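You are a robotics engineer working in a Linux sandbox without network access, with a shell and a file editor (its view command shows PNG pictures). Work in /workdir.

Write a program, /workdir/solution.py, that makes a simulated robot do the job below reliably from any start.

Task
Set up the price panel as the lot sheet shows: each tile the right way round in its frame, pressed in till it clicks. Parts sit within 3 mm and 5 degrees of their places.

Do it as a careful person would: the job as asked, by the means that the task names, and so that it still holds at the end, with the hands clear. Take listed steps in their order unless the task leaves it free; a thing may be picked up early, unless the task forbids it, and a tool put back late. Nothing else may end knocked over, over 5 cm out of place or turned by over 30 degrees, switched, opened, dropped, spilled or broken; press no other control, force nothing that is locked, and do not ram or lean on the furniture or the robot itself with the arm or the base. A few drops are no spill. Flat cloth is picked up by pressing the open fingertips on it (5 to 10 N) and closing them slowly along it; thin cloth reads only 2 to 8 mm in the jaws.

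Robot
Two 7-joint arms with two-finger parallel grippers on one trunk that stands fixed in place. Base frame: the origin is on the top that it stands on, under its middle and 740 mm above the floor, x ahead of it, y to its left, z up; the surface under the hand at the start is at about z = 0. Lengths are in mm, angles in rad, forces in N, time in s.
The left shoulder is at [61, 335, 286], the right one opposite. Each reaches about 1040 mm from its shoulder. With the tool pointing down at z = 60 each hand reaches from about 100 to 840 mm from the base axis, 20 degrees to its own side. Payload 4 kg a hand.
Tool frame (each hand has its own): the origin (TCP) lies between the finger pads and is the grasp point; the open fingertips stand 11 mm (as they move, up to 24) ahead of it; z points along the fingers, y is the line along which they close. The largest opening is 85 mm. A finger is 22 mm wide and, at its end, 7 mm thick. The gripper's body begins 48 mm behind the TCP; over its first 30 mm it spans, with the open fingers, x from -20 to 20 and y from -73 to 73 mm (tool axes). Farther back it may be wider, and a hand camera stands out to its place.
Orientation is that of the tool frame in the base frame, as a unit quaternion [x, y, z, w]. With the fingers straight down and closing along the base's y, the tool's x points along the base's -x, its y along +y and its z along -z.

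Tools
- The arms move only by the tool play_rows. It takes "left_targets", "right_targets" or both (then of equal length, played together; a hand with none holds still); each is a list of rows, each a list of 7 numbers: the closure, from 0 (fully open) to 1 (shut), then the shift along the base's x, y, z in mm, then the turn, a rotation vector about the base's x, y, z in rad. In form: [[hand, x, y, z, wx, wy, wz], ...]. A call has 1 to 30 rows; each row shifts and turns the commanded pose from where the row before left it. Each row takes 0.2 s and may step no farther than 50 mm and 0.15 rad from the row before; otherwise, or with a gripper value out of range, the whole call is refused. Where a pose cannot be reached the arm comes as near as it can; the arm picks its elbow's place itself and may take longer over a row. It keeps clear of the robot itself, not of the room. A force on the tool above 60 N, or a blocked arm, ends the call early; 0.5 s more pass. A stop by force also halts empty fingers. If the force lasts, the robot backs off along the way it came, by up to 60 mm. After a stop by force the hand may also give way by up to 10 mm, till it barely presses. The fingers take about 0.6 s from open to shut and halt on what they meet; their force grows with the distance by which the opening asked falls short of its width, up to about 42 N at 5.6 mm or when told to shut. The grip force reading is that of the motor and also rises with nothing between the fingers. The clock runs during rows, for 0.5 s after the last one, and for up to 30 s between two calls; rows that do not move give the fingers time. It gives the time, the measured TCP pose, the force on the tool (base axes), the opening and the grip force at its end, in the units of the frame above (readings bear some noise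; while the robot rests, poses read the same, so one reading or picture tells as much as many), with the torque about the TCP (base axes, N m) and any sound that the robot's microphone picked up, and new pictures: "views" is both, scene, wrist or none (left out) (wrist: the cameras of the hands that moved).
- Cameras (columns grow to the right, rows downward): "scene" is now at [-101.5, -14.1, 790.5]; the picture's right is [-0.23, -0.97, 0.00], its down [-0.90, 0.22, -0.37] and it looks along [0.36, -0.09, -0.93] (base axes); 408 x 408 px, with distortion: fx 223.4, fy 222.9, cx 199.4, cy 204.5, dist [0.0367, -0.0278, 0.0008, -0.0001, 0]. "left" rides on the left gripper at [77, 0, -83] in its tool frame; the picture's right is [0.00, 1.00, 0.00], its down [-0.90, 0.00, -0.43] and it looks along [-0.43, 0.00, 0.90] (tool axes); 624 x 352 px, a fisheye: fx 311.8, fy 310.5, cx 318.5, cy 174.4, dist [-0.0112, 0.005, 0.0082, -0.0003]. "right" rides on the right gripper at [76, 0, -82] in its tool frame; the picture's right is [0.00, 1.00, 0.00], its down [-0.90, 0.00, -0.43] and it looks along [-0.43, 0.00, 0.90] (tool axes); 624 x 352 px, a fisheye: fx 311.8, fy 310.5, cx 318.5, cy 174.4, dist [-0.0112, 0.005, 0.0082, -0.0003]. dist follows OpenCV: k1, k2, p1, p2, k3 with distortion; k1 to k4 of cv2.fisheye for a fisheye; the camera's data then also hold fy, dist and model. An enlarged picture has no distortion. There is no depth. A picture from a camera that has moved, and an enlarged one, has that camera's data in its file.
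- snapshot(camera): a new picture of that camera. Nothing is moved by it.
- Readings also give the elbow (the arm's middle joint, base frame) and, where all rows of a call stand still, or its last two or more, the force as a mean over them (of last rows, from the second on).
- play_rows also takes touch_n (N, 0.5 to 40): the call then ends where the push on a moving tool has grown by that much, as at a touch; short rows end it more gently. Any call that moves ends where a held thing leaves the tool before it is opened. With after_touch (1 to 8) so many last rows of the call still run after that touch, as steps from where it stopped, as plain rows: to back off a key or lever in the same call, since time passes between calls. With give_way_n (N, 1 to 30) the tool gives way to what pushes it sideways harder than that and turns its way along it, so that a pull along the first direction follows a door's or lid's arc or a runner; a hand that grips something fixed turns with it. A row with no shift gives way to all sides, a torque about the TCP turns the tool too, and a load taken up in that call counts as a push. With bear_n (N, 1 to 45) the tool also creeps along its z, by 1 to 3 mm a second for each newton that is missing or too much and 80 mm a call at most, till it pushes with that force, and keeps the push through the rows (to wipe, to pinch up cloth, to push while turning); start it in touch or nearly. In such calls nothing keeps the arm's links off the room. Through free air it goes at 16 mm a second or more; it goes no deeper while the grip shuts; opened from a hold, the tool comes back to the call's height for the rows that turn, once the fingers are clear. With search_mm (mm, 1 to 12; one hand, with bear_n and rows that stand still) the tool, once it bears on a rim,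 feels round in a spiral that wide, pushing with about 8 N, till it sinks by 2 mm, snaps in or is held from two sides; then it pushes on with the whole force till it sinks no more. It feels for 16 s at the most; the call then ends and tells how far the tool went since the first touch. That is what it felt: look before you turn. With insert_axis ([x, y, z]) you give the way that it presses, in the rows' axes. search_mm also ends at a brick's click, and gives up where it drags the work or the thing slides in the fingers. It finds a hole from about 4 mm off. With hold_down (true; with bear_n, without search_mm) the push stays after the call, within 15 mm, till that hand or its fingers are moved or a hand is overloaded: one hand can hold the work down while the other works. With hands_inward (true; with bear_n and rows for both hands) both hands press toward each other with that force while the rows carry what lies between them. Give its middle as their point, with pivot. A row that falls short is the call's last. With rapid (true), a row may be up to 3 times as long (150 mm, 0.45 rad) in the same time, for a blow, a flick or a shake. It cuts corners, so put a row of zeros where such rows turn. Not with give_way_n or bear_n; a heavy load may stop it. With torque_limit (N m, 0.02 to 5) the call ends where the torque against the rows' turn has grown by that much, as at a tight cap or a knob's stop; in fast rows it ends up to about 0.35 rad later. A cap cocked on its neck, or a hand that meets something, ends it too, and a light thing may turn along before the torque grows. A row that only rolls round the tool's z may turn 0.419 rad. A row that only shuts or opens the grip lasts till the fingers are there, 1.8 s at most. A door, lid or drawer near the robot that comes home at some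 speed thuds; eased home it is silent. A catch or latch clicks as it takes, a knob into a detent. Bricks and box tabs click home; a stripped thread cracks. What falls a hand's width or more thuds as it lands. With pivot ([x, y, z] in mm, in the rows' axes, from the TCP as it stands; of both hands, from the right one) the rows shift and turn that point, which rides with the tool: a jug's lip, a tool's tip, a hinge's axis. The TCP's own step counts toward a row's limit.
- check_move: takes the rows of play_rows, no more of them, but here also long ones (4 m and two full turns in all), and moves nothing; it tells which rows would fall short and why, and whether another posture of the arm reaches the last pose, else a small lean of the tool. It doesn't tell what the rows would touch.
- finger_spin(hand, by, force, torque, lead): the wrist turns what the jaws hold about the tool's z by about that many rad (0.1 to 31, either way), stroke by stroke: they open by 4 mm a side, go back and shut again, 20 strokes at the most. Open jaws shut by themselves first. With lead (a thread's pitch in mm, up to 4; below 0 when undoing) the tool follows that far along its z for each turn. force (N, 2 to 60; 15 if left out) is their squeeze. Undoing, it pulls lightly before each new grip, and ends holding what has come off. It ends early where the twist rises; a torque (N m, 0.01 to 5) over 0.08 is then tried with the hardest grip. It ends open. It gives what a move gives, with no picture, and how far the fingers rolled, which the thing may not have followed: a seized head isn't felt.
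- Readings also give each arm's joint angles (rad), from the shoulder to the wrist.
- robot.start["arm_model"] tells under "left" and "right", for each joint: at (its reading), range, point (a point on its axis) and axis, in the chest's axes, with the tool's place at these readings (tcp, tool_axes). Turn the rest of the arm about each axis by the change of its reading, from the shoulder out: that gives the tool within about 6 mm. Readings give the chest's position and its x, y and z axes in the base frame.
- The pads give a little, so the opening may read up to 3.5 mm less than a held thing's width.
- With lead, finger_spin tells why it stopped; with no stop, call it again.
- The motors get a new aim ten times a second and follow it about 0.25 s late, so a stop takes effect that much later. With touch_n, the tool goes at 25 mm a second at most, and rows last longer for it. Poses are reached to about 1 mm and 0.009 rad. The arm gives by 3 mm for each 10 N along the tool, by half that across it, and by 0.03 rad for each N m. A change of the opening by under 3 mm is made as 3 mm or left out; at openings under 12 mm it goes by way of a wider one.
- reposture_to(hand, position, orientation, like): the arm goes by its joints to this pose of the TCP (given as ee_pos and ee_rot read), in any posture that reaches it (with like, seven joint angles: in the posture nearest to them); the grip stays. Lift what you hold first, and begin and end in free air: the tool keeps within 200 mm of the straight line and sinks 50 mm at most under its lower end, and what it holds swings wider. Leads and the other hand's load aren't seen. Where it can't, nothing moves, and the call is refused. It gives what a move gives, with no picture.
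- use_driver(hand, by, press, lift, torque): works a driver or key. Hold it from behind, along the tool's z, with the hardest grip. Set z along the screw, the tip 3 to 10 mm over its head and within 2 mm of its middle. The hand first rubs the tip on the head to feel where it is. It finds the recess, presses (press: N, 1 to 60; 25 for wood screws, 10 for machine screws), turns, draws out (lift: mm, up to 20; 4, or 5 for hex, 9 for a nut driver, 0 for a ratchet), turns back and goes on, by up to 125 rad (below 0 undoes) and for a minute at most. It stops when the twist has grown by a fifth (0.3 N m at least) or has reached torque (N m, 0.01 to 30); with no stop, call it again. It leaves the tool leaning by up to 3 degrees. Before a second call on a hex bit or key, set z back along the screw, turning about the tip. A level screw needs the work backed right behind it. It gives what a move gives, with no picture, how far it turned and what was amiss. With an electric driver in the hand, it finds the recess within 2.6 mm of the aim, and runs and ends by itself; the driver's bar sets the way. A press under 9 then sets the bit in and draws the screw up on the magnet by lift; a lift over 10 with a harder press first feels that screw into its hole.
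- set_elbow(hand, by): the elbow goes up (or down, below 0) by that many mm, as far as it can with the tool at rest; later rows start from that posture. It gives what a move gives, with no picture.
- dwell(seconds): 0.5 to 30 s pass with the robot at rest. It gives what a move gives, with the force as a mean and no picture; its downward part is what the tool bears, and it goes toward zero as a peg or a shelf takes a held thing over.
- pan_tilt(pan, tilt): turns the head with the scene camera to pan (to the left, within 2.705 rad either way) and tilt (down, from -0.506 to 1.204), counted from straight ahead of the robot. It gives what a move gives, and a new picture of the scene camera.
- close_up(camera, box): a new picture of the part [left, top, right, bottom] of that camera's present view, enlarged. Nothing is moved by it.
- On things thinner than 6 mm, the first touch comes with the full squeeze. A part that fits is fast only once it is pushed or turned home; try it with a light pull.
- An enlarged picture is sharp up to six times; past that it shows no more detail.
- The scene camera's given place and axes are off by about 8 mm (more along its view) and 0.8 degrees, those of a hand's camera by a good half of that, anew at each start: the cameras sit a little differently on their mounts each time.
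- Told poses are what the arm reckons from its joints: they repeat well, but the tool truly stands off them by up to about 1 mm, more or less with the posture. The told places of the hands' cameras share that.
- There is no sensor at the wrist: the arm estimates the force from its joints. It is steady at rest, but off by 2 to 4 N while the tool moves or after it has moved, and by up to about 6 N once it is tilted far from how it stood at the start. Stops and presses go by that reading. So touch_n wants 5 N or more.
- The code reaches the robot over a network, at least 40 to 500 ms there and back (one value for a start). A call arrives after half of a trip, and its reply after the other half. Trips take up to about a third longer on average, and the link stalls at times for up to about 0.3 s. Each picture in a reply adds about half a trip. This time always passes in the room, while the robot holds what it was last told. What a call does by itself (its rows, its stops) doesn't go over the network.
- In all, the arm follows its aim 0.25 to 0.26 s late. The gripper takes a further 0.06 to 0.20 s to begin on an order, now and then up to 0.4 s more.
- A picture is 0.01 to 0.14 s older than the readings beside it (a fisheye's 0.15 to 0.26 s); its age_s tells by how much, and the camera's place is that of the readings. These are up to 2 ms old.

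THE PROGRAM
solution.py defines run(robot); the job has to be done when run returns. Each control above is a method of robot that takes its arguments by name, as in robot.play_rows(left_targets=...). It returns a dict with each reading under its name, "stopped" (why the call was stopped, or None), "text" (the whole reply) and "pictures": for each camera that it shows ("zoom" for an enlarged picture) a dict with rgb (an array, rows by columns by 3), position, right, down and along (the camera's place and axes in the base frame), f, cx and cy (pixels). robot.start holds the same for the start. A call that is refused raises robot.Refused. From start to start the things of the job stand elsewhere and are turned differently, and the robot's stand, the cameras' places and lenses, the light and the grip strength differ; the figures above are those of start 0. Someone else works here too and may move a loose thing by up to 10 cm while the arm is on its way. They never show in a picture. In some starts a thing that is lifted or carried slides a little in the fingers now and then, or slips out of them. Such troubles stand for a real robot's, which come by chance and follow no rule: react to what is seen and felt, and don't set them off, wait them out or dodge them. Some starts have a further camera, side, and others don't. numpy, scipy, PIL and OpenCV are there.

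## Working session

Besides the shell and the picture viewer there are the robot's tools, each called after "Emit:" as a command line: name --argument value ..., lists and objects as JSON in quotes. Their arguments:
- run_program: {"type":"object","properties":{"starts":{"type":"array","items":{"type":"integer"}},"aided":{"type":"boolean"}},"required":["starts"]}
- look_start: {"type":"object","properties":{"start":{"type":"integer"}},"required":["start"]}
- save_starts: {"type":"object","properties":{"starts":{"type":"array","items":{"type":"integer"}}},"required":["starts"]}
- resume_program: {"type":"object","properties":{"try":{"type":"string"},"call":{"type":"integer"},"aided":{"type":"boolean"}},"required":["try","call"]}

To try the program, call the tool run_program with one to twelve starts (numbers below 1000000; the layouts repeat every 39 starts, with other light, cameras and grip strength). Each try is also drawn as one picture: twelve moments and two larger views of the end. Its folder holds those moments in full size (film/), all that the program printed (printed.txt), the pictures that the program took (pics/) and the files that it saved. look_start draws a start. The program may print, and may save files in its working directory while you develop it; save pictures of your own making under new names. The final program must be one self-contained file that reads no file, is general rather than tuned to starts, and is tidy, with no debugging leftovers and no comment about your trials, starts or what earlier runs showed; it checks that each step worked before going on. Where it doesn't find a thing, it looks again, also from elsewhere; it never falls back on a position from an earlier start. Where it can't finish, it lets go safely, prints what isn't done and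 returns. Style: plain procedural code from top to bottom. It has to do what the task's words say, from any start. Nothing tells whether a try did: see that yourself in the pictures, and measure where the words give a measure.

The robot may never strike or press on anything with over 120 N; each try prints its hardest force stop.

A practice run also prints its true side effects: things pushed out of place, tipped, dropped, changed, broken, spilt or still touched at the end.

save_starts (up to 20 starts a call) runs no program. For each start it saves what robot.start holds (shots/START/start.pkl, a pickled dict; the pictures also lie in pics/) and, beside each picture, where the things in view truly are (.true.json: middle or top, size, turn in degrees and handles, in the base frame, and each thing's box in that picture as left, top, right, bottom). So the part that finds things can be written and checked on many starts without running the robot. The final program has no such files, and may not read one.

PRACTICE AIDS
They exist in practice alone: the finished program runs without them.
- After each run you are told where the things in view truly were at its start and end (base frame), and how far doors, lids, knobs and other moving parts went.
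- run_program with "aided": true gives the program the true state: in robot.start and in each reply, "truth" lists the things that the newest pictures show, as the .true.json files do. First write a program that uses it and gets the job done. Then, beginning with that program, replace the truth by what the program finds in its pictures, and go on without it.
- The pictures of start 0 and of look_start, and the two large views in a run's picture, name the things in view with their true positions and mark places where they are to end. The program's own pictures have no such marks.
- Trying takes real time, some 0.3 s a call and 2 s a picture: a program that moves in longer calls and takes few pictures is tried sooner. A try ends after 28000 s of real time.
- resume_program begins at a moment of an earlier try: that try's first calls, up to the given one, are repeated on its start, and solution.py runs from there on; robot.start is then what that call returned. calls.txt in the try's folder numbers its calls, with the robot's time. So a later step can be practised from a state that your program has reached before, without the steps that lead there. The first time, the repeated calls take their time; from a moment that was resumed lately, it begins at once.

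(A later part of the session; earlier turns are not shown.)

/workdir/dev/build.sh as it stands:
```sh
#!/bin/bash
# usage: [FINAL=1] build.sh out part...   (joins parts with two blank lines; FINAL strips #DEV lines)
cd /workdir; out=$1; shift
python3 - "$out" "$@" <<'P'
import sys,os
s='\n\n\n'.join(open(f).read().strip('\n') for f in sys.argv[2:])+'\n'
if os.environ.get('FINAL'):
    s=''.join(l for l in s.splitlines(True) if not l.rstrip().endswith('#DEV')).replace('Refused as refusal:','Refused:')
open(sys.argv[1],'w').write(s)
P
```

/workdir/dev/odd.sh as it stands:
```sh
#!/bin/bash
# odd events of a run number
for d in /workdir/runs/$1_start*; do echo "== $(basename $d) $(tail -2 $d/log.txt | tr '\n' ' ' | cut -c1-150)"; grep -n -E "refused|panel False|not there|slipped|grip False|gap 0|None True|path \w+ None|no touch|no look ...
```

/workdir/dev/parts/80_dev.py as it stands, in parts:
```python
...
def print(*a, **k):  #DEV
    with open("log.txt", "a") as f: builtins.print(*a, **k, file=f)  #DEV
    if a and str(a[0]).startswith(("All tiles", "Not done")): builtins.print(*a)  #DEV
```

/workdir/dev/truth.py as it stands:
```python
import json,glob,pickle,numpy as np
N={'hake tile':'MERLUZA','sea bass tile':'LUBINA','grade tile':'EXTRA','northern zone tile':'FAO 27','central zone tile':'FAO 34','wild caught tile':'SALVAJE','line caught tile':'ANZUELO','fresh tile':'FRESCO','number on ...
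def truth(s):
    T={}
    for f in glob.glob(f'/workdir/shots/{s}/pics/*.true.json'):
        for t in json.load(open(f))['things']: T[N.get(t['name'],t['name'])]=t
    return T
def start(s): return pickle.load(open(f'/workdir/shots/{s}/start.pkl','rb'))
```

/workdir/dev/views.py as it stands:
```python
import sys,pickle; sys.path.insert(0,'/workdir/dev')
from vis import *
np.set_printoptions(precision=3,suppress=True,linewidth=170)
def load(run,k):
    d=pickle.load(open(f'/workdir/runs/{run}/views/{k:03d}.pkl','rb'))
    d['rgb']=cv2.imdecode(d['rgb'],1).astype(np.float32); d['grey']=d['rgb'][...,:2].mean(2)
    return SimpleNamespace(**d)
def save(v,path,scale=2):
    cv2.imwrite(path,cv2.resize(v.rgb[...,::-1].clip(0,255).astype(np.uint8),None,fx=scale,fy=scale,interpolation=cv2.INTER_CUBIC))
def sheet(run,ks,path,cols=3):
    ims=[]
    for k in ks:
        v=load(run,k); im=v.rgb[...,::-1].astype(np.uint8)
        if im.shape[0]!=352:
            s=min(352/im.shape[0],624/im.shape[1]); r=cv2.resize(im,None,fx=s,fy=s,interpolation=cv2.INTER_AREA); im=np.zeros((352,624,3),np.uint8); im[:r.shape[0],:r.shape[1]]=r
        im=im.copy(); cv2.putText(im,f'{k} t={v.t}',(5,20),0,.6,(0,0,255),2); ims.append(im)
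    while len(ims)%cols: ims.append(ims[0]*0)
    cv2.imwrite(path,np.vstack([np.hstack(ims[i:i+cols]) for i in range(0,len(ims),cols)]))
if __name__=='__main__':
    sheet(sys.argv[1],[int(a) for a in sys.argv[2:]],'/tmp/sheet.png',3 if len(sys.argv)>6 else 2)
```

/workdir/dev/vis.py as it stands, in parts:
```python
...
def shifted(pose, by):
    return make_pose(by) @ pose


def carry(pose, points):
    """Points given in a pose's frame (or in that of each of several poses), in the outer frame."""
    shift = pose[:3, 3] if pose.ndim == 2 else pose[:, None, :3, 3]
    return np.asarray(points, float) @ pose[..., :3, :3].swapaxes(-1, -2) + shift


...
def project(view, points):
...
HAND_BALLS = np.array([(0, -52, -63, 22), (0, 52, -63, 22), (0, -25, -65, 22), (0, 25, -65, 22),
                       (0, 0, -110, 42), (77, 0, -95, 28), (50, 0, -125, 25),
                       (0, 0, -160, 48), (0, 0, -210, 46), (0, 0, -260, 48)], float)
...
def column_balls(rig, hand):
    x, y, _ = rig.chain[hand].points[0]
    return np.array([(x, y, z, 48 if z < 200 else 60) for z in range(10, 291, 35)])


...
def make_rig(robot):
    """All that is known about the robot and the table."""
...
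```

Emit:
run_program --starts '[21,23,24,29,30,31]' --aided true

```text
start 21: the program ran to its end; ended at 915 s after 533 calls; force stops 0; side effects: none; picture: runs/016_start21/film.png
truly, at the start (base frame, mm): price panel middle [325.0, -110.0, 6.0], turned -90.0 degrees; hake tile middle [290.0, 166.0, 6.0], turned -83.0 degrees; grade tile middle [392.0, -473.0, 6.0], turned 74.0 degrees; northern zone tile middle [334.0, 305.0, 6.0], turned -27.0 degrees; wild caught tile middle [500.0, 114.0, 6.0], turned 133.0 degrees; line caught tile middle [443.0, 235.0, 6.0], turned -82.0 degrees; fresh tile middle [411.0, 90.0, 6.0], turned -107.0 degrees; number one tile middle [177.0, -338.0, 6.0], turned 81.0 degrees; number two tile middle [118.0, -416.0, 6.0], turned -153.0 degrees; number nine tile middle [319.0, -326.0, 6.0], turned -94.0 degrees; number five tile middle [127.0, -244.0, 6.0], turned 165.0 degrees; unit tile middle [398.0, -318.0, 6.0], turned -102.0 degrees; lot sheet middle [571.0, -232.0, 133.0], turned -93.0 degrees; sea bass tile middle [225.0, 140.0, 6.0], turned -90.0 degrees; central zone tile middle [225.0, 310.0, 6.0], turned -93.0 degrees; number seven tile middle [230.0, -390.0, 6.0], turned -88.0 degrees
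truly, at the end (base frame, mm): price panel middle [324.0, -109.0, 6.0], turned -90.0 degrees; hake tile middle [392.0, -80.0, 14.0], turned -90.0 degrees; grade tile middle [392.0, -197.0, 14.0], turned -90.0 degrees; northern zone tile middle [345.0, -51.0, 14.0], turned -90.0 degrees; wild caught tile middle [345.0, -168.0, 14.0], turned -90.0 degrees; line caught tile middle [303.0, -51.0, 14.0], turned -90.0 degrees; fresh tile middle [303.0, -168.0, 14.0], turned -90.0 degrees; number one tile middle [248.0, -13.0, 14.0], turned -90.0 degrees; number two tile middle [248.0, -51.0, 14.0], turned -90.0 degrees; number nine tile middle [248.0, -103.0, 14.0], turned -90.0 degrees; number five tile middle [248.0, -141.0, 14.0], turned -90.0 degrees; unit tile middle [248.0, -193.0, 14.0], turned -90.0 degrees; sea bass tile middle [225.0, 140.0, 6.0], turned -90.0 degrees; lot sheet middle [571.0, -232.0, 133.0], turned -93.0 degrees; number seven tile middle [230.0, -390.0, 6.0], turned -88.0 degrees
All tiles are pressed into their frames.

start 23: the program ran to its end; ended at 843 s after 484 calls; force stops 0; side effects: none; picture: runs/016_start23/film.png
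truly, at the start (base frame, mm): price panel middle [317.0, -43.0, 6.0], turned -91.0 degrees; hake tile middle [298.0, 193.0, 6.0], turned -87.0 degrees; grade tile middle [418.0, -360.0, 6.0], turned -103.0 degrees; northern zone tile middle [292.0, 389.0, 6.0], turned -94.0 degrees; wild caught tile middle [487.0, 150.0, 6.0], turned -65.0 degrees; line caught tile middle [361.0, 354.0, 6.0], turned -105.0 degrees; fresh tile middle [384.0, 190.0, 6.0], turned -98.0 degrees; number one tile middle [263.0, -227.0, 6.0], turned -174.0 degrees; number two tile middle [193.0, -499.0, 6.0], turned -71.0 degrees; number nine tile middle [367.0, -264.0, 6.0], turned -40.0 degrees; number five tile middle [136.0, -85.0, 6.0], turned -169.0 degrees; unit tile middle [487.0, -174.0, 6.0], turned -74.0 degrees; lot sheet middle [667.0, -119.0, 133.0], turned -95.0 degrees; central zone tile middle [225.0, 360.0, 6.0], turned -93.0 degrees; sea bass tile middle [225.0, 190.0, 6.0], turned -90.0 degrees; number seven tile middle [230.0, -340.0, 6.0], turned -88.0 degrees
truly, at the end (base frame, mm): price panel middle [318.0, -42.0, 6.0], turned -90.0 degrees; hake tile middle [386.0, -14.0, 14.0], turned -91.0 degrees; grade tile middle [385.0, -131.0, 14.0], turned -90.0 degrees; northern zone tile middle [339.0, 16.0, 14.0], turned -90.0 degrees; wild caught tile middle [338.0, -101.0, 14.0], turned -90.0 degrees; line caught tile middle [297.0, 16.0, 14.0], turned -90.0 degrees; fresh tile middle [296.0, -101.0, 14.0], turned -90.0 degrees; number one tile middle [242.0, 54.0, 14.0], turned -90.0 degrees; number two tile middle [242.0, 16.0, 14.0], turned -91.0 degrees; number nine tile middle [242.0, -36.0, 14.0], turned -90.0 degrees; number five tile middle [241.0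, -74.0, 14.0], turned -89.0 degrees; unit tile middle [241.0, -126.0, 14.0], turned -90.0 degrees; number seven tile middle [230.0, -340.0, 6.0], turned -88.0 degrees; sea bass tile middle [225.0, 190.0, 6.0], turned -90.0 degrees; lot sheet middle [667.0, -119.0, 133.0], turned -95.0 degrees; number three tile middle [315.0, -420.0, 6.0], turned -91.0 degrees
All tiles are pressed into their frames.

start 24: the program ran to its end; ended at 768 s after 469 calls; force stops 0; side effects: none; picture: runs/016_start24/film.png
truly, at the start (base frame, mm): price panel middle [366.0, -210.0, 6.0], turned -104.0 degrees; hake tile middle [298.0, 51.0, 6.0], turned -91.0 degrees; grade tile middle [426.0, -485.0, 6.0], turned 21.0 degrees; northern zone tile middle [341.0, 278.0, 6.0], turned 122.0 degrees; wild caught tile middle [486.0, 57.0, 6.0], turned -160.0 degrees; line caught tile middle [410.0, 143.0, 6.0], turned 175.0 degrees; fresh tile middle [384.0, 43.0, 6.0], turned -108.0 degrees; number one tile middle [297.0, -500.0, 6.0], turned -85.0 degrees; number two tile middle [171.0, -572.0, 6.0], turned 175.0 degrees; number nine tile middle [240.0, -425.0, 6.0], turned -54.0 degrees; number five tile middle [102.0, -442.0, 6.0], turned 94.0 degrees; unit tile middle [479.0, -415.0, 6.0], turned -11.0 degrees; lot sheet middle [642.0, -286.0, 133.0], turned -90.0 degrees; sea bass tile middle [225.0, 40.0, 6.0], turned -90.0 degrees; number three tile middle [315.0, -570.0, 6.0], turned -91.0 degrees; central zone tile middle [225.0, 210.0, 6.0], turned -93.0 degrees
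truly, at the end (base frame, mm): price panel middle [366.0, -209.0, 6.0], turned -104.0 degrees; hake tile middle [439.0, -198.0, 14.0], turned -104.0 degrees; grade tile middle [410.0, -311.0, 14.0], turned -105.0 degrees; northern zone tile middle [401.0, -157.0, 14.0], turned -104.0 degrees; wild caught tile middle [372.0, -271.0, 14.0], turned -104.0 degrees; line caught tile middle [360.0, -147.0, 14.0], turned -104.0 degrees; fresh tile middle [331.0, -260.0, 14.0], turned -104.0 degrees; number one tile middle [316.0, -97.0, 14.0], turned -104.0 degrees; number two tile middle [306.0, -134.0, 14.0], turned -105.0 degrees; number nine tile middle [294.0, -184.0, 14.0], turned -105.0 degrees; number five tile middle [284.0, -221.0, 14.0], turned -104.0 degrees; unit tile middle [271.0, -272.0, 14.0], turned -104.0 degrees; sea bass tile middle [225.0, 40.0, 6.0], turned -90.0 degrees; lot sheet middle [642.0, -286.0, 133.0], turned -90.0 degrees; number seven tile middle [230.0, -490.0, 6.0], turned -88.0 degrees; number three tile middle [315.0, -570.0, 6.0], turned -91.0 degrees
All tiles are pressed into their frames.

start 29: the program ran to its end; ended at 839 s after 525 calls; force stops 1, the hardest at 60 N; side effects: none; picture: runs/016_start29/film.png
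truly, at the start (base frame, mm): price panel middle [307.0, -145.0, 6.0], turned -94.0 degrees; hake tile middle [280.0, 104.0, 6.0], turned -86.0 degrees; grade tile middle [474.0, -438.0, 6.0], turned 38.0 degrees; northern zone tile middle [275.0, 301.0, 6.0], turned -82.0 degrees; wild caught tile middle [500.0, 70.0, 6.0], turned -162.0 degrees; line caught tile middle [473.0, 239.0, 6.0], turned 149.0 degrees; fresh tile middle [356.0, 137.0, 6.0], turned 103.0 degrees; number one tile middle [402.0, -417.0, 6.0], turned -117.0 degrees; number two tile middle [309.0, -610.0, 6.0], turned 32.0 degrees; number nine tile middle [378.0, -349.0, 6.0], turned 82.0 degrees; number five tile middle [99.0, -232.0, 6.0], turned 121.0 degrees; unit tile middle [494.0, -320.0, 6.0], turned 103.0 degrees; lot sheet middle [644.0, -251.0, 133.0], turned -92.0 degrees; sea bass tile middle [225.0, 90.0, 6.0], turned -90.0 degrees; central zone tile middle [225.0, 260.0, 6.0], turned -93.0 degrees; number seven tile middle [230.0, -440.0, 6.0], turned -88.0 degrees
truly, at the end (base frame, mm): price panel middle [306.0, -145.0, 6.0], turned -94.0 degrees; hake tile middle [376.0, -121.0, 14.0], turned -94.0 degrees; grade tile middle [368.0, -238.0, 14.0], turned -94.0 degrees; northern zone tile middle [332.0, -88.0, 14.0], turned -94.0 degrees; wild caught tile middle [323.0, -205.0, 14.0], turned -94.0 degrees; line caught tile middle [290.0, -85.0, 14.0], turned -94.0 degrees; fresh tile middle [281.0, -202.0, 14.0], turned -94.0 degrees; number one tile middle [238.0, -44.0, 14.0], turned -94.0 degrees; number two tile middle [235.0, -82.0, 14.0], turned -94.0 degrees; number nine tile middle [231.0, -133.0, 14.0], turned -94.0 degrees; number five tile middle [228.0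, -171.0, 14.0], turned -94.0 degrees; unit tile middle [224.0, -223.0, 14.0], turned -94.0 degrees; sea bass tile middle [225.0, 90.0, 6.0], turned -90.0 degrees; number seven tile middle [230.0, -440.0, 6.0], turned -88.0 degrees; lot sheet middle [644.0, -251.0, 133.0], turned -92.0 degrees; number three tile middle [315.0, -520.0, 6.0], turned -91.0 degrees
All tiles are pressed into their frames.

start 30: the program ran to its end; ended at 908 s after 487 calls; force stops 0; side effects: none; picture: runs/016_start30/film.png
truly, at the start (base frame, mm): price panel middle [289.0, -148.0, 6.0], turned -91.0 degrees; hake tile middle [252.0, 86.0, 6.0], turned -87.0 degrees; grade tile middle [354.0, -490.0, 6.0], turned -61.0 degrees; northern zone tile middle [366.0, 285.0, 6.0], turned -68.0 degrees; wild caught tile middle [494.0, 146.0, 6.0], turned 82.0 degrees; line caught tile middle [381.0, 150.0, 6.0], turned -67.0 degrees; fresh tile middle [393.0, 35.0, 6.0], turned -170.0 degrees; number one tile middle [261.0, -440.0, 6.0], turned 84.0 degrees; number two tile middle [312.0, -578.0, 6.0], turned -111.0 degrees; number nine tile middle [307.0, -326.0, 6.0], turned 170.0 degrees; number five tile middle [222.0, -324.0, 6.0], turned -114.0 degrees; unit tile middle [393.0, -350.0, 6.0], turned -129.0 degrees; lot sheet middle [597.0, -237.0, 133.0], turned -100.0 degrees; sea bass tile middle [175.0, 90.0, 6.0], turned -90.0 degrees; number three tile middle [265.0, -520.0, 6.0], turned -91.0 degrees; central zone tile middle [175.0, 260.0, 6.0], turned -93.0 degrees
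truly, at the end (base frame, mm): price panel middle [290.0, -147.0, 6.0], turned -91.0 degrees; hake tile middle [358.0, -119.0, 14.0], turned -91.0 degrees; grade tile middle [356.0, -236.0, 14.0], turned -90.0 degrees; northern zone tile middle [312.0, -88.0, 14.0], turned -91.0 degrees; wild caught tile middle [310.0, -205.0, 14.0], turned -91.0 degrees; line caught tile middle [270.0, -88.0, 14.0], turned -91.0 degrees; fresh tile middle [268.0, -205.0, 14.0], turned -90.0 degrees; number one tile middle [215.0, -49.0, 14.0], turned -91.0 degrees; number two tile middle [215.0, -87.0, 14.0], turned -91.0 degrees; number nine tile middle [214.0, -139.0, 14.0], turned -91.0 degrees; number five tile middle [213.0, -177.0, 14.0], turned -91.0 degrees; unit tile middle [212.0, -229.0, 14.0], turned -91.0 degrees; sea bass tile middle [175.0, 90.0, 6.0], turned -90.0 degrees; lot sheet middle [597.0, -237.0, 133.0], turned -100.0 degrees; number seven tile middle [180.0, -440.0, 6.0], turned -88.0 degrees; central zone tile middle [175.0, 260.0, 6.0], turned -93.0 degrees
All tiles are pressed into their frames.

start 31: the program ran to its end; ended at 827 s after 515 calls; force stops 0; side effects: none; picture: runs/016_start31/film.png
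truly, at the start (base frame, mm): price panel middle [380.0, -106.0, 6.0], turned 98.0 degrees; hake tile middle [312.0, 141.0, 6.0], turned -90.0 degrees; grade tile middle [515.0, -387.0, 6.0], turned 172.0 degrees; northern zone tile middle [290.0, 326.0, 6.0], turned -75.0 degrees; wild caught tile middle [535.0, 216.0, 6.0], turned 95.0 degrees; line caught tile middle [428.0, 283.0, 6.0], turned 125.0 degrees; fresh tile middle [434.0, 112.0, 6.0], turned -105.0 degrees; number one tile middle [422.0, -369.0, 6.0], turned -70.0 degrees; number two tile middle [179.0, -476.0, 6.0], turned 99.0 degrees; number nine tile middle [286.0, -321.0, 6.0], turned -16.0 degrees; number five tile middle [153.0, -189.0, 6.0], turned -48.0 degrees; unit tile middle [410.0, -298.0, 6.0], turned -97.0 degrees; lot sheet middle [683.0, -165.0, 133.0], turned -96.0 degrees; sea bass tile middle [225.0, 140.0, 6.0], turned -90.0 degrees; central zone tile middle [225.0, 310.0, 6.0], turned -93.0 degrees; number seven tile middle [230.0, -390.0, 6.0], turned -88.0 degrees
truly, at the end (base frame, mm): price panel middle [381.0, -106.0, 6.0], turned 99.0 degrees; hake tile middle [318.0, -145.0, 14.0], turned 99.0 degrees; grade tile middle [300.0, -29.0, 14.0], turned 99.0 degrees; northern zone tile middle [369.0, -167.0, 14.0], turned 98.0 degrees; wild caught tile middle [351.0, -51.0, 14.0], turned 99.0 degrees; line caught tile middle [410.0, -160.0, 14.0], turned 99.0 degrees; fresh tile middle [393.0, -45.0, 14.0], turned 99.0 degrees; number one tile middle [470.0, -189.0, 14.0], turned 99.0 degrees; number two tile middle [465.0, -152.0, 14.0], turned 99.0 degrees; number nine tile middle [457.0, -100.0, 14.0], turned 99.0 degrees; number five tile middle [451.0, -63.0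, 14.0], turned 99.0 degrees; unit tile middle [443.0, -11.0, 14.0], turned 99.0 degrees; sea bass tile middle [225.0, 140.0, 6.0], turned -90.0 degrees; number seven tile middle [230.0, -390.0, 6.0], turned -88.0 degrees; lot sheet middle [683.0, -165.0, 133.0], turned -96.0 degrees; number three tile middle [315.0, -470.0, 6.0], turned -91.0 degrees
All tiles are pressed into their frames.
```

```bash
cd /workdir; grep -n -B12 -A10 -i "force above\|above 60\|force on the tool" runs/016_start29/log.txt | cut -c1-210 | head -60; echo; dev/odd.sh 016 | grep -v -E "found|slipped|off posture|seen|held" | head -50
```

```text
111-     440.6 None ['heard: snap']
112-  bear 45: top 18.8 F [-4.4, 14.1, 44.7]
113-2 t=441.6 at [ 312. -614.   11.] ('right', 46, 0, 0.0, 3.0, False)
114-[v43]  seen 1.00 off [-3.1  4.1  0. ] [-0. -0.  0.] room 37.8 ERR [-0.5, 0.5, 0.0] 0.8 tilt 0
115-  grip True gap 45.9 at [ 0.1  0.3 -0. ]
116-  TEST DROP 2
117-2 has slipped out of the fingers
118-  laid False [255.2 -82.1  51.2]
119-  look right at [255. -82.  11.] cost 0.5 t=496.0
120-[v44][v45]  found [247.6 -85.1  22.1] [-0.01  0.    1.  ] ERR [-0.4, 0.9, -0.4] -0.0 tilt 0
121-2 t=498.4 at [248. -85.  22.] ('left', 46, 0, 3.0, 5.9, False)
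122-[v46][v47]  seen 1.00 off [1.5 0.4 0.3] [0.5 0.6 0. ] room 4.8 ERR [1.0, 1.3, -0.0] -0.0 tilt 0
123:     522.3 stopped in row 1 (left hand): the force on the tool passed its limit at 60 N (the readings are from after the stop); the commanded pose is now the measured one []
124-  grip True gap 0.0 at [ 0.4 -2.5  4.2]
125-  look left at [249. -85.  11.] cost 0.1 t=527.2
126-[v48][v49]  found [252.1 -85.5  22. ] [ 0.04 -0.02  1.  ] ERR [1.1, 0.5, -0.5] 0.3 tilt 0
127-2 t=529.4 at [252. -86.  22.] ('left', 30, 0.25, 1.0, 3.7, array([ 144., -129.]))
128-[v50][v51]  seen 1.00 off [-0.3 -0.2  1.1] [-0.6 -1.8  0.1] room 2.7 ERR [0.8, 0.3, 0.6] 0.4 tilt 0
129-  grip True gap 29.9 at [ 0.5  0.1 -0.3]
130-  laid True [ 143.6 -129.8   12.3]
131-2 t=555.0 at [ 144. -130.   11.] ('left', 46, 0, 0.0, 1.9, False)
132-[v52]  seen 1.00 off [-0.1  1.2  0. ] [0.  0.  1.6] room 11.5 ERR [1.5, 1.4, 0.0] 0.4 tilt 0
133-  grip True gap 45.9 at [-0.5 -0.2  0.1]

== 016_start21 All tiles are pressed into their frames. t 914.6 
169:  grip True gap 0.0 at [ 0.5 -0.  -0.2]
176:     768.9 stopped in row 1 (left hand): the arm was blocked (hand on the robot's body); the commanded pose is now the measured one []
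177:  grip False gap 55.9 at [-8.6 -0.4  3. ]
178:     770.8 stopped in row 3 (left hand): the arm was blocked (hand on the robot's body); the commanded pose is now the measured one []
== 016_start23 All tiles are pressed into their frames. t 842.7 
== 016_start24 All tiles are pressed into their frames. t 768.0 
== 016_start29 All tiles are pressed into their frames. t 839.1 
124:  grip True gap 0.0 at [ 0.4 -2.5  4.2]
== 016_start30 All tiles are pressed into their frames. t 907.0 
111:[v42]  not there None
== 016_start31 All tiles are pressed into their frames. t 826.6 
105:  grip True gap 0.0 at [-0.5 -0.2 -0.2]
```

```bash
cd /workdir && sed -n 160,190p runs/016_start21/log.txt | cut -c1-230; echo; sed -n 100,110p runs/016_start31/log.txt | cut -c1-200; echo; grep -h -E "^[A-Z0-9].* t=.* at \[.* (1[5-9]|2[0-9]|3[0-9])\.\]" -A4 runs/016_start*/log.txt | grep -E " t=.* at \[|grip " | grep -v look | cut -c1-110 | paste - - | cut -c1-170
```

```text
[v55][v56]  seen 1.00 off [-1.1 -0.2 -0.1] [-1.1 -2.5  0. ] room 4.7 ERR [-0.7, 1.1, 0.7] -0.1 tilt 0
  grip True gap 46.0 at [-0.1 -0.4 -0.4]
[v57][v58]  held 500/1 [-0.05 -0.44 -0.07] [-0.    0.01  0.01] ERR [-0.1, 1.1, 1.3] 0.4 tilt 0
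  panel [array([-0.965,  0.012,  2.23 ]), array([ 0.002, -0.001,  0.   ])] ERR [0.0, 1.3, 2.2] 0.2 tilt 0 [0.97, 0.95, 0.97]
  set in: proud 0.4
  top 20.0     697.4 None ['heard: snap']
  bear 30: top 18.9 F [-3.5, 8.9, 29.2]
2 t=698.8 at [ 118. -419.   11.] ('right', 30, 0.75, 1.9, 6.0, array([309.,  87.]))
[v59]  seen 1.00 off [0.  2.9 0. ] [ 0.   0.  -0.4] room 59.6 ERR [0.1, 0.2, 0.0] 0.4 tilt 0
  grip True gap 0.0 at [ 0.5 -0.  -0.2]
  look right at [ 118. -416.   11.] cost 1.0 t=734.6
[v60]  found [  56.1 -466.2   11. ] [0. 0. 1.] ERR [-0.9, -0.2, -0.0] 0.1 tilt 0
2 t=737.2 at [  56. -466.   11.] ('left', 46, 0.5, 1.2, 8.0, False)
    off posture right [0.  0.  0.  0.4 0.  1.5 2.3] [-0.43  0.02 -0.47  0.37  0.04  1.52  2.29]
    settled by [-0.2  0.2  0. ]
[v61]  seen 1.00 off [1.9 1.2 0. ] [ 0.   0.  -0.3] room 121.5 ERR [1.1, 1.0, 0.0] -0.2 tilt 0
     768.9 stopped in row 1 (left hand): the arm was blocked (hand on the robot's body); the commanded pose is now the measured one []
  grip False gap 55.9 at [-8.6 -0.4  3. ]
     770.8 stopped in row 3 (left hand): the arm was blocked (hand on the robot's body); the commanded pose is now the measured one []
  look right at [  58. -465.   11.] cost 1.8 t=787.0
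    settled by [-0.1  0.   0.3]
[v62]  found [  57.3 -466.5   11. ] [ 0. -0.  1.] ERR [-0.7, 0.5, -0.0] -0.2 tilt 0
2 t=788.3 at [  57. -466.   11.] ('right', 30, -0.5, 1.2, 7.1, array([309.,  87.]))
[v63]  seen 0.99 off [-0.4 -1.  -0. ] [-0.  -0.   0.3] room 123.0 ERR [-1.0, -0.5, -0.0] 0.1 tilt 0
  grip True gap 29.9 at [ 0.3  0.3 -0.2]
    carry attempt 14
    path right 6 True
  laid True [309.2  87.3  11. ]
2 t=828.6 at [309.  87.  11.] ('right', 46, 0, 0.0, 0.7, False)
[v64]  seen 1.00 off [-0.9  0.7  0. ] [ 0.  -0.  -0.4] room 29.9 ERR [0.3, 0.0, 0.0] -0.6 tilt 0
  grip True gap 46.0 at [-0.2 -0.8  0.4]

[v37][v38]  found [385.6 -42.3  22.1] [-0.01 -0.    1.  ] ERR [-0.4, 0.7, -0.4] -0.1 tilt 0
FRESCO t=415.0 at [386. -42.  22.] ('right', 24, 0.25, 0.6, 5.3, False)
[v39][v40]  seen 1.00 off [-1.  -1.5  0.5] [0.  0.3 0.1] room -1.9 ERR [-1.4, -0.8, 0.2] 0.0 tilt 0
FRESCO t=432.2 at [385. -44.  23.] ('right', 24, 0, 3.0, 4.6, False)
[v41][v42]  seen 0.99 off [0.  0.3 0.3] [-0.   0.1  0. ] room 6.4 ERR [-1.4, -0.5, 0.5] 0.1 tilt 0
  grip True gap 0.0 at [-0.5 -0.2 -0.2]
  look right at [385. -44.  11.] cost 0.2 t=447.9
[v43][v44]  found [391.6 -41.8  20.4] [-0.01 -0.03  1.  ] ERR [-0.4, -0.8, -0.1] -0.1 tilt 2
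FRESCO t=450.4 at [392. -42.  20.] ('right', 24, 0, 0.0, 1.3, False)
[v45][v46]  seen 0.99 off [-0.1 -0.1  0.9] [-0.   0.4  0. ] room 5.8 ERR [-0.6, -0.9, 0.8] -0.0 tilt 2
  grip True gap 24.0 at [ 0.2 -0.1 -0.4]

SALVAJE t=305.3 at [ 344. -162.   22.] ('left', 24, 0, 0.0, 1.2, False)	  grip True gap 23.9 at [0.9 0.2 0.7]
9 t=425.5 at [233. -92.  21.] ('left', 30, 0, 0.0, 0.6, False)	  grip True gap 29.9 at [-0.  -0.7  0.1]
EUR/kg t=494.7 at [ 240. -193.   21.] ('left', 46, 0, 0.0, 0.6, False)	  grip True gap 46.0 at [-0.   0.5  0.4]
1 t=575.1 at [233. -33.  23.] ('left', 46, 0, 0.0, 0.3, False)	  grip True gap 46.0 at [ 0.  -0.8  0.4]
5 t=658.7 at [ 247. -135.   23.] ('left', 46, 0, 0.0, 2.6, False)	  grip True gap 46.0 at [-0.1 -0.4 -0.4]
2 t=862.3 at [247. -66.  22.] ('left', 46, 0, 0.0, 2.5, False)	  grip True gap 46.0 at [-0.  -0.   0.4]
9 t=312.6 at [241. -26.  19.] ('left', 46, 0, 0.0, 2.4, False)	  grip True gap 45.9 at [-0.5  0.3  0.4]
EUR/kg t=436.7 at [ 249. -143.   23.] ('left', 54, 0, 0.0, 1.7, False)	  grip True gap 54.1 at [-0.8 -0.1  0.6]
ANZUELO t=565.6 at [298.  20.  20.] ('left', 24, 0, 0.0, 1.4, False)	  grip True gap 24.1 at [0.1 0.3 0.1]
FAO 27 t=650.8 at [337.  11.  22.] ('left', 24, 0, 0.0, 2.3, False)	  grip True gap 24.1 at [0.  0.  0.4]
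2 t=785.7 at [248.  15.  22.] ('right', 46, 0, 0.0, 3.0, False)	  grip True gap 45.9 at [ 0.3 -0.2  0.5]
FAO 27 t=302.2 at [428. -78.  18.] ('left', 24, 0, 0.0, 1.4, False)	  grip True gap 24.0 at [-0.3  0.   0.1]
1 t=412.6 at [315. -97.  23.] ('left', 30, 0, 0.0, 0.6, False)	  grip True gap 30.0 at [ 0.2 -0.7 -0.3]
EUR/kg t=546.6 at [ 269. -273.   22.] ('left', 54, 0, 0.0, 1.2, False)	  grip True gap 54.0 at [ 0.2 -0.7  0.4]
9 t=631.9 at [ 288. -187.   20.] ('left', 30, 0, 0.0, 0.7, False)	  grip True gap 30.0 at [-0.2  0.1  1.6]
5 t=710.9 at [ 292. -216.   25.] ('left', 46, 0.25, 0.6, 2.5, False)	  grip True gap 46.0 at [-0.6 -0.5 -0.7]
SALVAJE t=281.6 at [ 315. -210.   22.] ('left', 24, 0, 0.0, 1.4, False)	  grip True gap 24.1 at [ 0.2 -0.1 -0.4]
9 t=402.1 at [ 231. -134.   19.] ('left', 30, 0, 0.0, 1.4, False)	  grip True gap 29.9 at [-0.  -0.4 -0.5]
2 t=498.4 at [248. -85.  22.] ('left', 46, 0, 3.0, 5.9, False)	  grip True gap 0.0 at [ 0.4 -2.5  4.2]
2 t=529.4 at [252. -86.  22.] ('left', 30, 0.25, 1.0, 3.7, array([ 144., -129.]))	  grip True gap 29.9 at [ 0.5  0.1 -0.3]
2 t=555.0 at [ 144. -130.   11.] ('left', 46, 0, 0.0, 1.9, False)	EXTRA t=633.4 at [ 366. -226.   27.] ('left', 34, 0, 0.4, 1.8, False)
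  grip True gap 34.0 at [0.2 0.3 1.1]	5 t=721.6 at [ 227. -171.   21.] ('left', 46, 0, 0.0, 1.8, False)
  grip True gap 45.9 at [0.8 0.3 1. ]	EUR/kg t=796.1 at [ 229. -224.   23.] ('left', 46, -0.25, 0.6, 2.2, False)
  grip True gap 45.9 at [-0.5  0.2 -0.4]	5 t=333.7 at [ 209. -177.   22.] ('left', 30, 0, 0.0, 0.8, False)
  grip True gap 30.0 at [ 0.1 -0.1  0.3]	9 t=458.6 at [ 211. -138.   19.] ('left', 46, 0, 1.6, 4.2, False)
  grip True gap 46.0 at [ 0.1 -0.3 -0. ]	SALVAJE t=565.9 at [ 308. -200.   20.] ('left', 24, 0, 0.0, 1.7, False)
  grip True gap 24.0 at [-0.2 -0.   0.7]	2 t=667.3 at [212. -87.  21.] ('right', 30, 0.25, 0.6, 1.2, False)
  grip True gap 30.0 at [-0.3  0.8 -0.2]	1 t=766.0 at [204. -47.  22.] ('left', 46, 0, 0.0, 1.9, False)
  grip True gap 46.0 at [0.5 1.  0.3]	EUR/kg t=857.3 at [ 195. -227.   22.] ('left', 46, 0, 0.0, 0.5, False)
  grip True gap 46.0 at [ 0.1 -0.3  0.6]	9 t=307.3 at [448. -97.  20.] ('left', 30, 0, 0.0, 0.7, False)
  grip True gap 30.4 at [-0.9  1.  -0.6]	FRESCO t=415.0 at [386. -42.  22.] ('right', 24, 0.25, 0.6, 5.3, False)
FRESCO t=432.2 at [385. -44.  23.] ('right', 24, 0, 3.0, 4.6, False)	  grip True gap 0.0 at [-0.5 -0.2 -0.2]
FRESCO t=450.4 at [392. -42.  20.] ('right', 24, 0, 0.0, 1.3, False)	  grip True gap 24.0 at [ 0.2 -0.1 -0.4]
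FAO 27 t=515.2 at [ 360. -161.   21.] ('left', 24, 0, 0.0, 1.2, False)	  grip True gap 24.0 at [ 0.5  0.1 -1. ]
MERLUZA t=595.7 at [ 314. -136.   22.] ('left', 34, 0, 0.0, 1.8, False)	  grip True gap 34.0 at [ 0.1  0.  -0.1]
EXTRA t=684.6 at [287. -28.  22.] ('left', 34, 0, 0.0, 1.6, False)	  grip True gap 34.0 at [-0.1 -0.3 -0.6]
2 t=770.1 at [ 457. -147.   22.] ('left', 46, 0, 0.0, 3.2, False)	  grip True gap 46.0 at [ 0.5 -0.2  0.4]
```

```bash
cd /workdir && ls runs/016_start21 runs/016_start21/pics | head -30; grep -n -E " 7(6[0-9]|7[0-2])\.[0-9]" runs/016_start21/calls.txt | cut -c1-260; python dev/views.py 016_start21 60 61 62 63; grep -l "blocked" runs/01[1-6]_start*/{log,printed}.txt 2>/dev/null
```

```text
runs/016_start21:
calls.txt
film
film.png
log.txt
pics
printed.txt
solution.py
views

runs/016_start21/pics:
000_left.json
000_left.png
000_right.json
000_right.png
000_scene.json
000_scene.png
000_side.json
000_side.png
004_left.json
004_left.png
011_left.json
011_left.png
015_left.json
015_left.png
019_left.json
019_left.png
028_right.json
028_right.png
032_right.json
441:441 761.2 s reposture_to
442:442 762.6 s play_rows
443:443 763.9 s dwell
444:444 764.1 s snapshot
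445:445 766.0 s play_rows
446:446 767.3 s play_rows
447:447 768.9 s play_rows
448:448 770.8 s play_rows
runs/016_start21/log.txt
```

View /tmp/sheet.png

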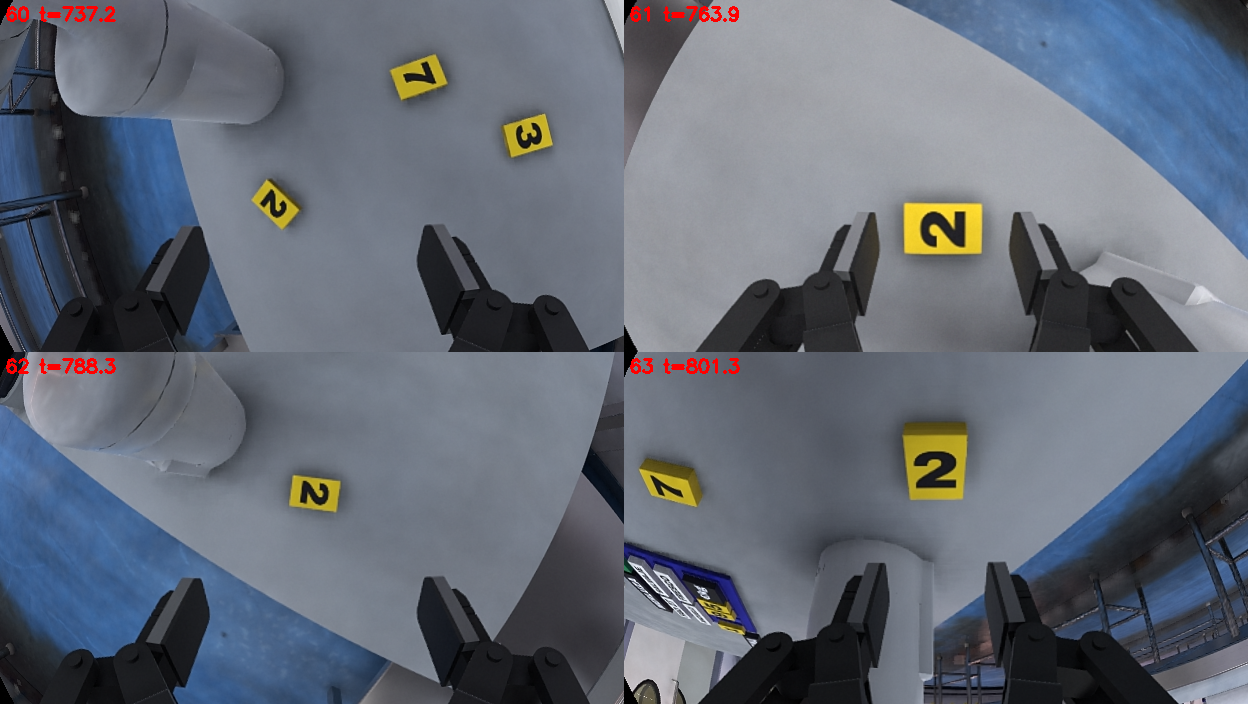

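```bash
cd /workdir && dev/build.sh dev/vis.py dev/parts/[0-9]*; sed -i '/^import builtins/,+3d' dev/vis.py; cat > dev/col.py <<'P'
import sys; sys.path.insert(0,'/workdir/dev')
from views import *
start=pickle.load(open('/workdir/shots/21/start.pkl','rb'))
rig=make_rig(SimpleNamespace(start=start))
v=load('016_start21',61)
T=v.tools['left']; print(T.round(3)); print(v.tiles['2'].round(2))
G=shifted(T,(0,0,-57))
op=56
fingers=[b for side in(-1,1) for b in((0,side*(op/2+18),-28,20),(0,side*(op/2+5),-3,14))]
loc=np.vstack([HAND_BALLS,fingers]); c=carry(G,loc[:,:3])
col=column_balls(rig,'right'); print(col[0])
for l,p in zip(loc,c): print(l,p.round(0),(np.linalg.norm(col[:,:3]-p,axis=1)-col[:,3]).min().round(1)-l[3])
ims=[]
for k in (60,61,62,63):
    v=load('016_start21',k); im=cv2.resize(v.rgb[...,::-1].astype(np.uint8),None,fx=2,fy=2,interpolation=cv2.INTER_CUBIC)
    a=np.linspace(0,2*np.pi,60)
    for z,r,colr in((0,48,(0,0,255)),(60,48,(0,160,255)),(150,48,(0,255,0))):
        P=np.c_[col[0,0]+r*np.cos(a),col[0,1]+r*np.sin(a),np.full(60,z)]
        for p in project(v,P): cv2.circle(im,tuple((p*2+.5).astype(int)),1,colr,-1)
        for ang,t in((np.pi,'-x'),(-np.pi/2,'-y')):
            p=project(v,np.array([[col[0,0]+r*np.cos(ang),col[0,1]+r*np.sin(ang),z]]))[0]; cv2.putText(im,t,tuple((p*2).astype(int)),0,.5,colr,1)
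    ims.append(im)
cv2.imwrite('/tmp/sheet.png',np.vstack([np.hstack(ims[:2]),np.hstack(ims[2:])]))
P
python dev/col.py
```

```text
[[  -0.741   -0.535   -0.406   59.5  ]
 [  -0.474    0.845   -0.249 -464.   ]
 [   0.476    0.007   -0.879   83.4  ]
 [   0.       0.       0.       1.   ]]
[[  -0.85    0.53    0.     56.14]
 [  -0.53   -0.85    0.   -466.23]
 [   0.      0.      1.     11.  ]
 [   0.      0.      0.      1.  ]]
[  60.1 -330.    10.    48. ]
[  0. -52. -63.  22.] [ 113. -492.   81.] 100.6
[  0.  52. -63.  22.] [  57. -404.   82.] 4.5
[  0. -25. -65.  22.] [  99. -469.   83.] 74.4
[  0.  25. -65.  22.] [  73. -427.   84.] 27.5
[   0.    0. -110.   42.] [ 104. -437.  123.] 25.599999999999994
[ 77.   0. -95.  28.] [  41. -477.  147.] 72.0
[  50.    0. -125.   25.] [  73. -457.  160.] 54.599999999999994
[   0.    0. -160.   48.] [ 124. -424.  167.] 17.700000000000003
[   0.    0. -210.   46.] [ 145. -412.  211.] 11.899999999999999
[   0.    0. -260.   48.] [ 165. -399.  255.] 17.700000000000003
[  0. -46. -28.  20.] [  95. -496.   51.] 101.7
[  0. -33.  -3.  14.] [  78. -491.   29.] 101.0
[  0.  46. -28.  20.] [  46. -418.   51.] 21.5
[ 0. 33. -3. 14.] [  43. -435.   29.] 45.9
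```

View /tmp/sheet.png

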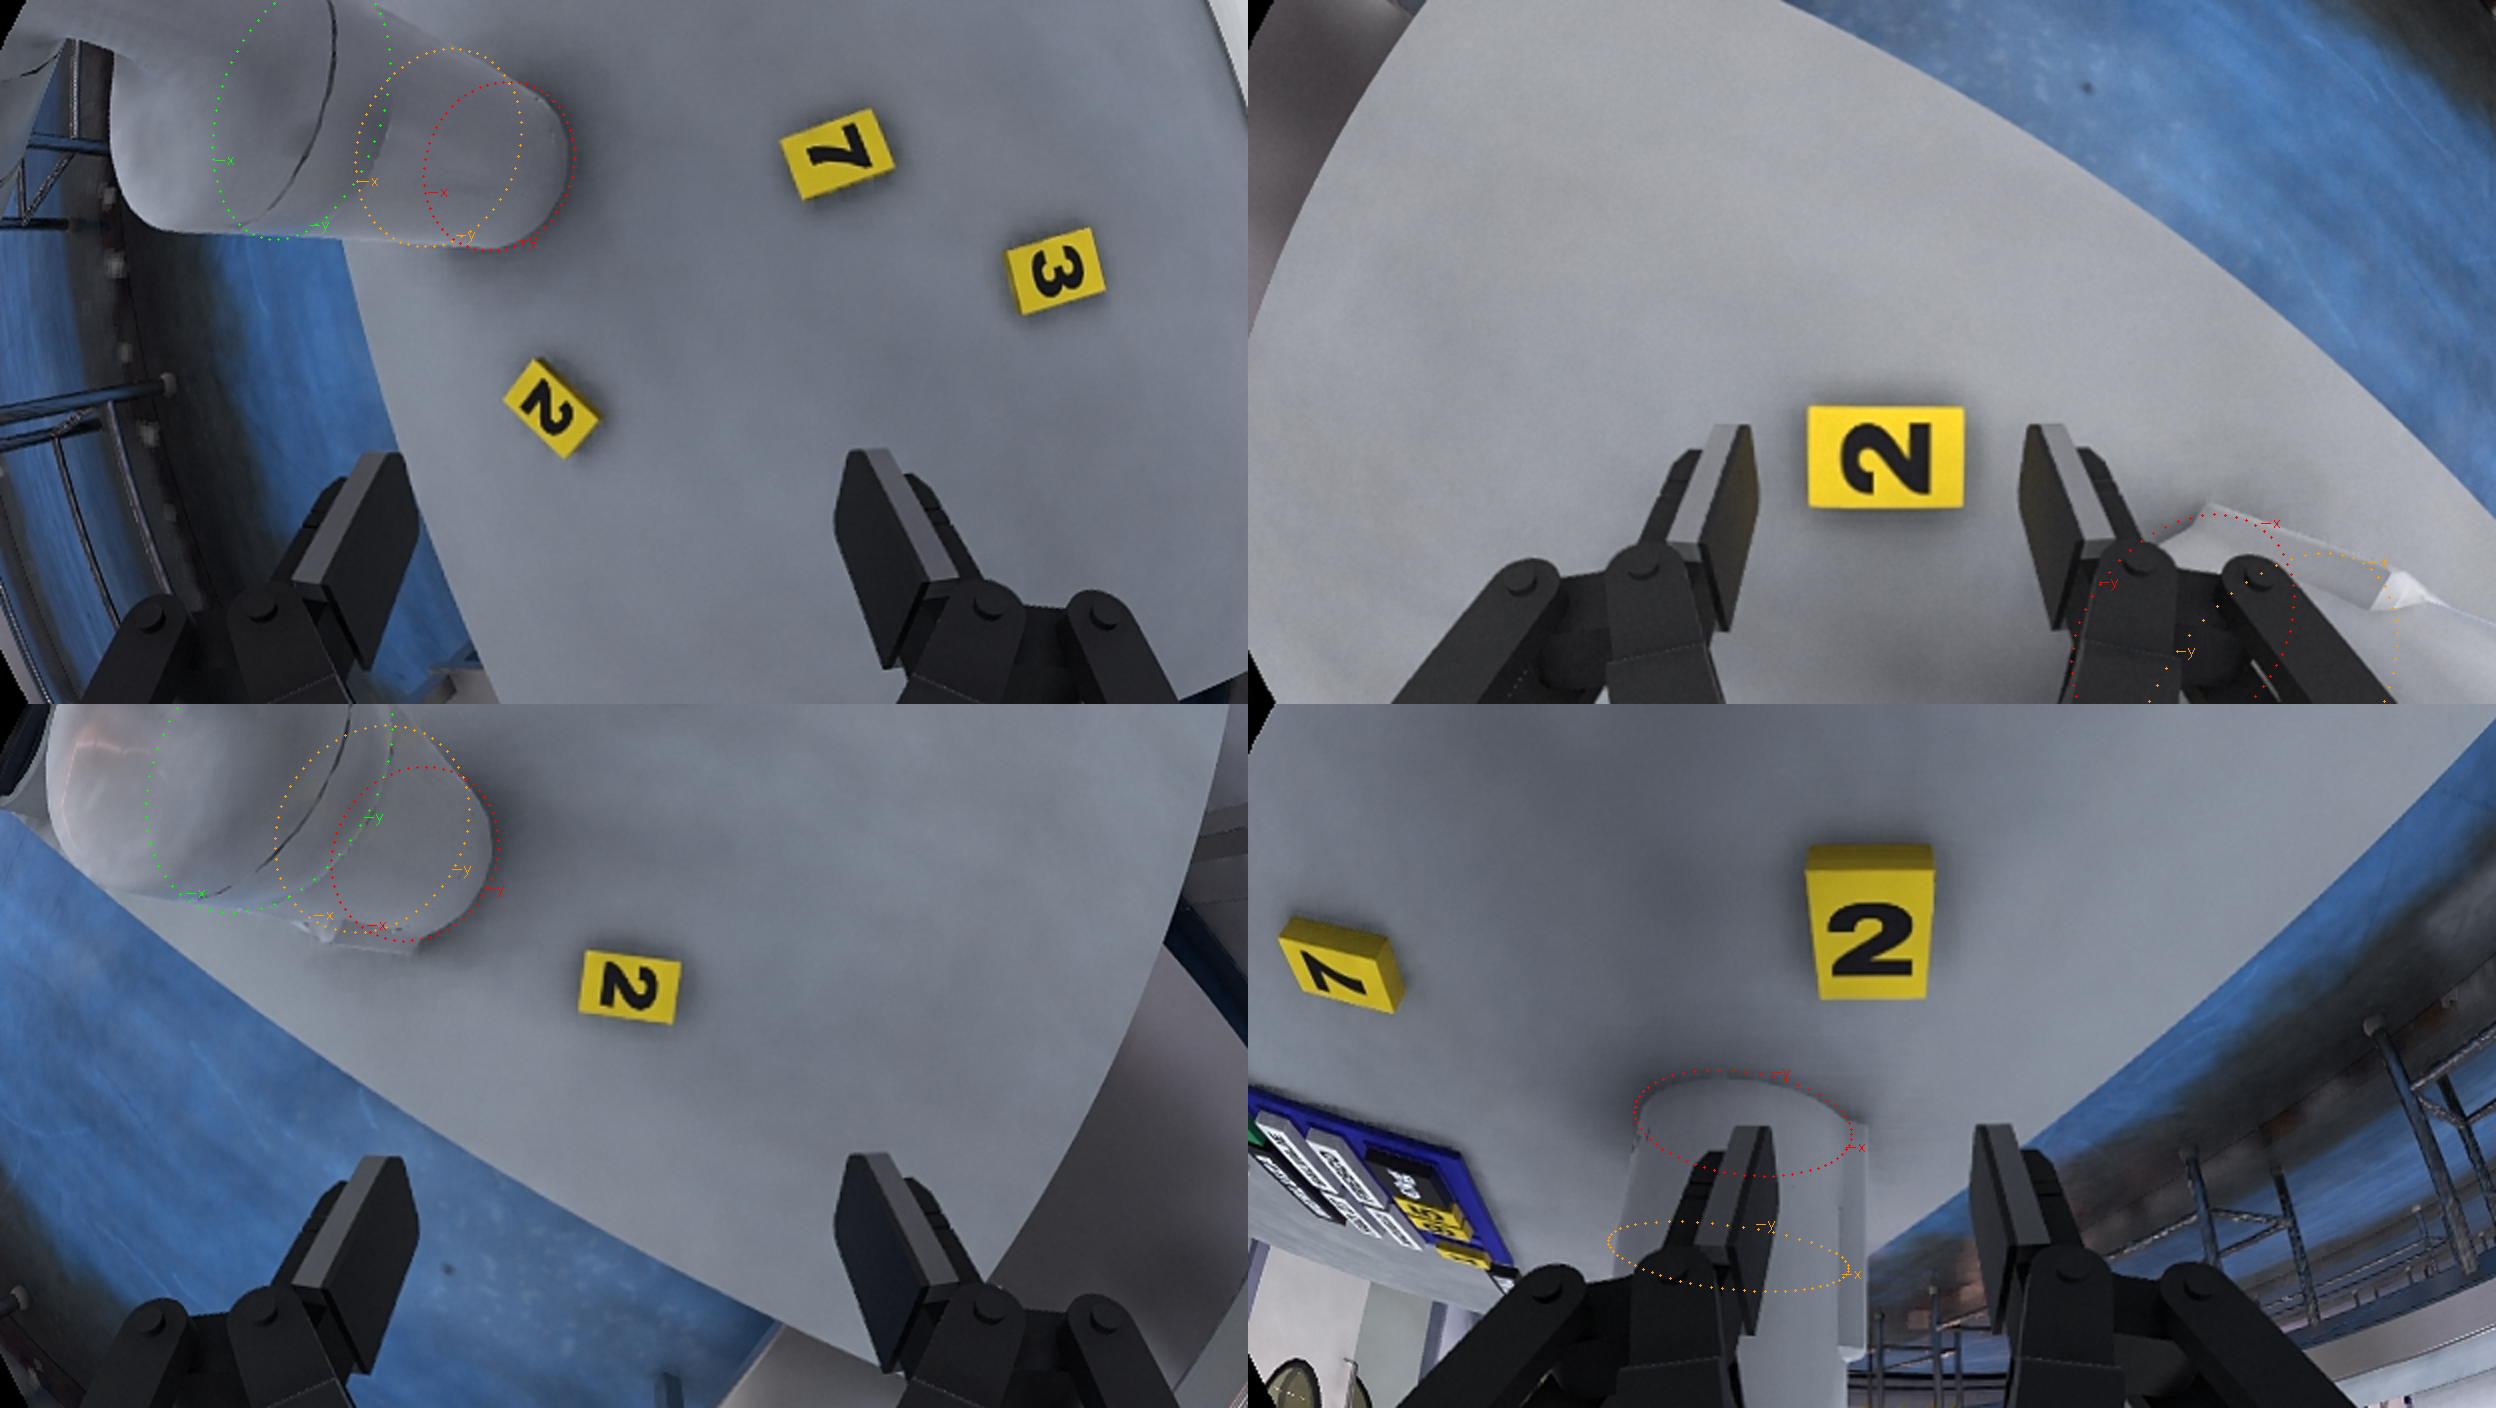

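```bash
cd /workdir && cat dev/tplan.py; nproc
```

```text
import sys,time; sys.path.insert(0,'dev')
from truth import *
from vis import *
WANT=["MERLUZA","EXTRA","FAO 27","SALVAJE","ANZUELO","FRESCO","1","2","9","5","EUR/kg"]
def tp(t,z): return flat_pose(*t['centre'][:2],z,np.radians(t['yaw']))
def rig_for(s):
    T=truth(s); rig=make_rig(SimpleNamespace(start=start(s)))
    rig.sheet=tp(T['lot sheet'],0); rig.panel=tp(T['price panel'],8)
    rig.tiles={n:SimpleNamespace(name=n,pose=tp(t,11)) for n,t in T.items() if n in TILES}
    rig.spots+=[p[:2,3] for p in [rig.sheet,rig.panel]+[t.pose for t in rig.tiles.values()]]
    for h in HANDS: rig.reading[h+'_joint angles']=parked_joints(rig,h)
    return rig
if __name__=='__main__':
  for s in map(int,sys.argv[1:]):
    rig=rig_for(s); out=[]; t0=time.time()
    order=sorted([k for k,n in enumerate(WANT) if n in rig.tiles],key=lambda k:np.linalg.norm(rig.tiles[WANT[k]].pose[:2,3]-rig.panel[:2,3]))
    for k in order:
        n=WANT[k]; p=plan_move(rig,n,k); xy=rig.tiles[n].pose[:2,3].astype(int).tolist()
        if p is None: out.append(f'{n}{xy}:NONE({len(ways_to_pick(rig,n,rig.tiles[n].pose))})')
        else:
            if p.total>4 or p.goal is not None or p.grip.tilt: out.append(f"{n}{xy}:{p.hand[0]}{p.grip.tilt}{'' if p.goal is None else '>'+str(p.goal[:2,3].astype(int).tolist())}={p.total:.1f}")
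            rig.active=p.hand
        del rig.tiles[n]; rig.seated[k]=n
    print(s,f'{time.time()-t0:.0f}s',*out,flush=True)
2
```

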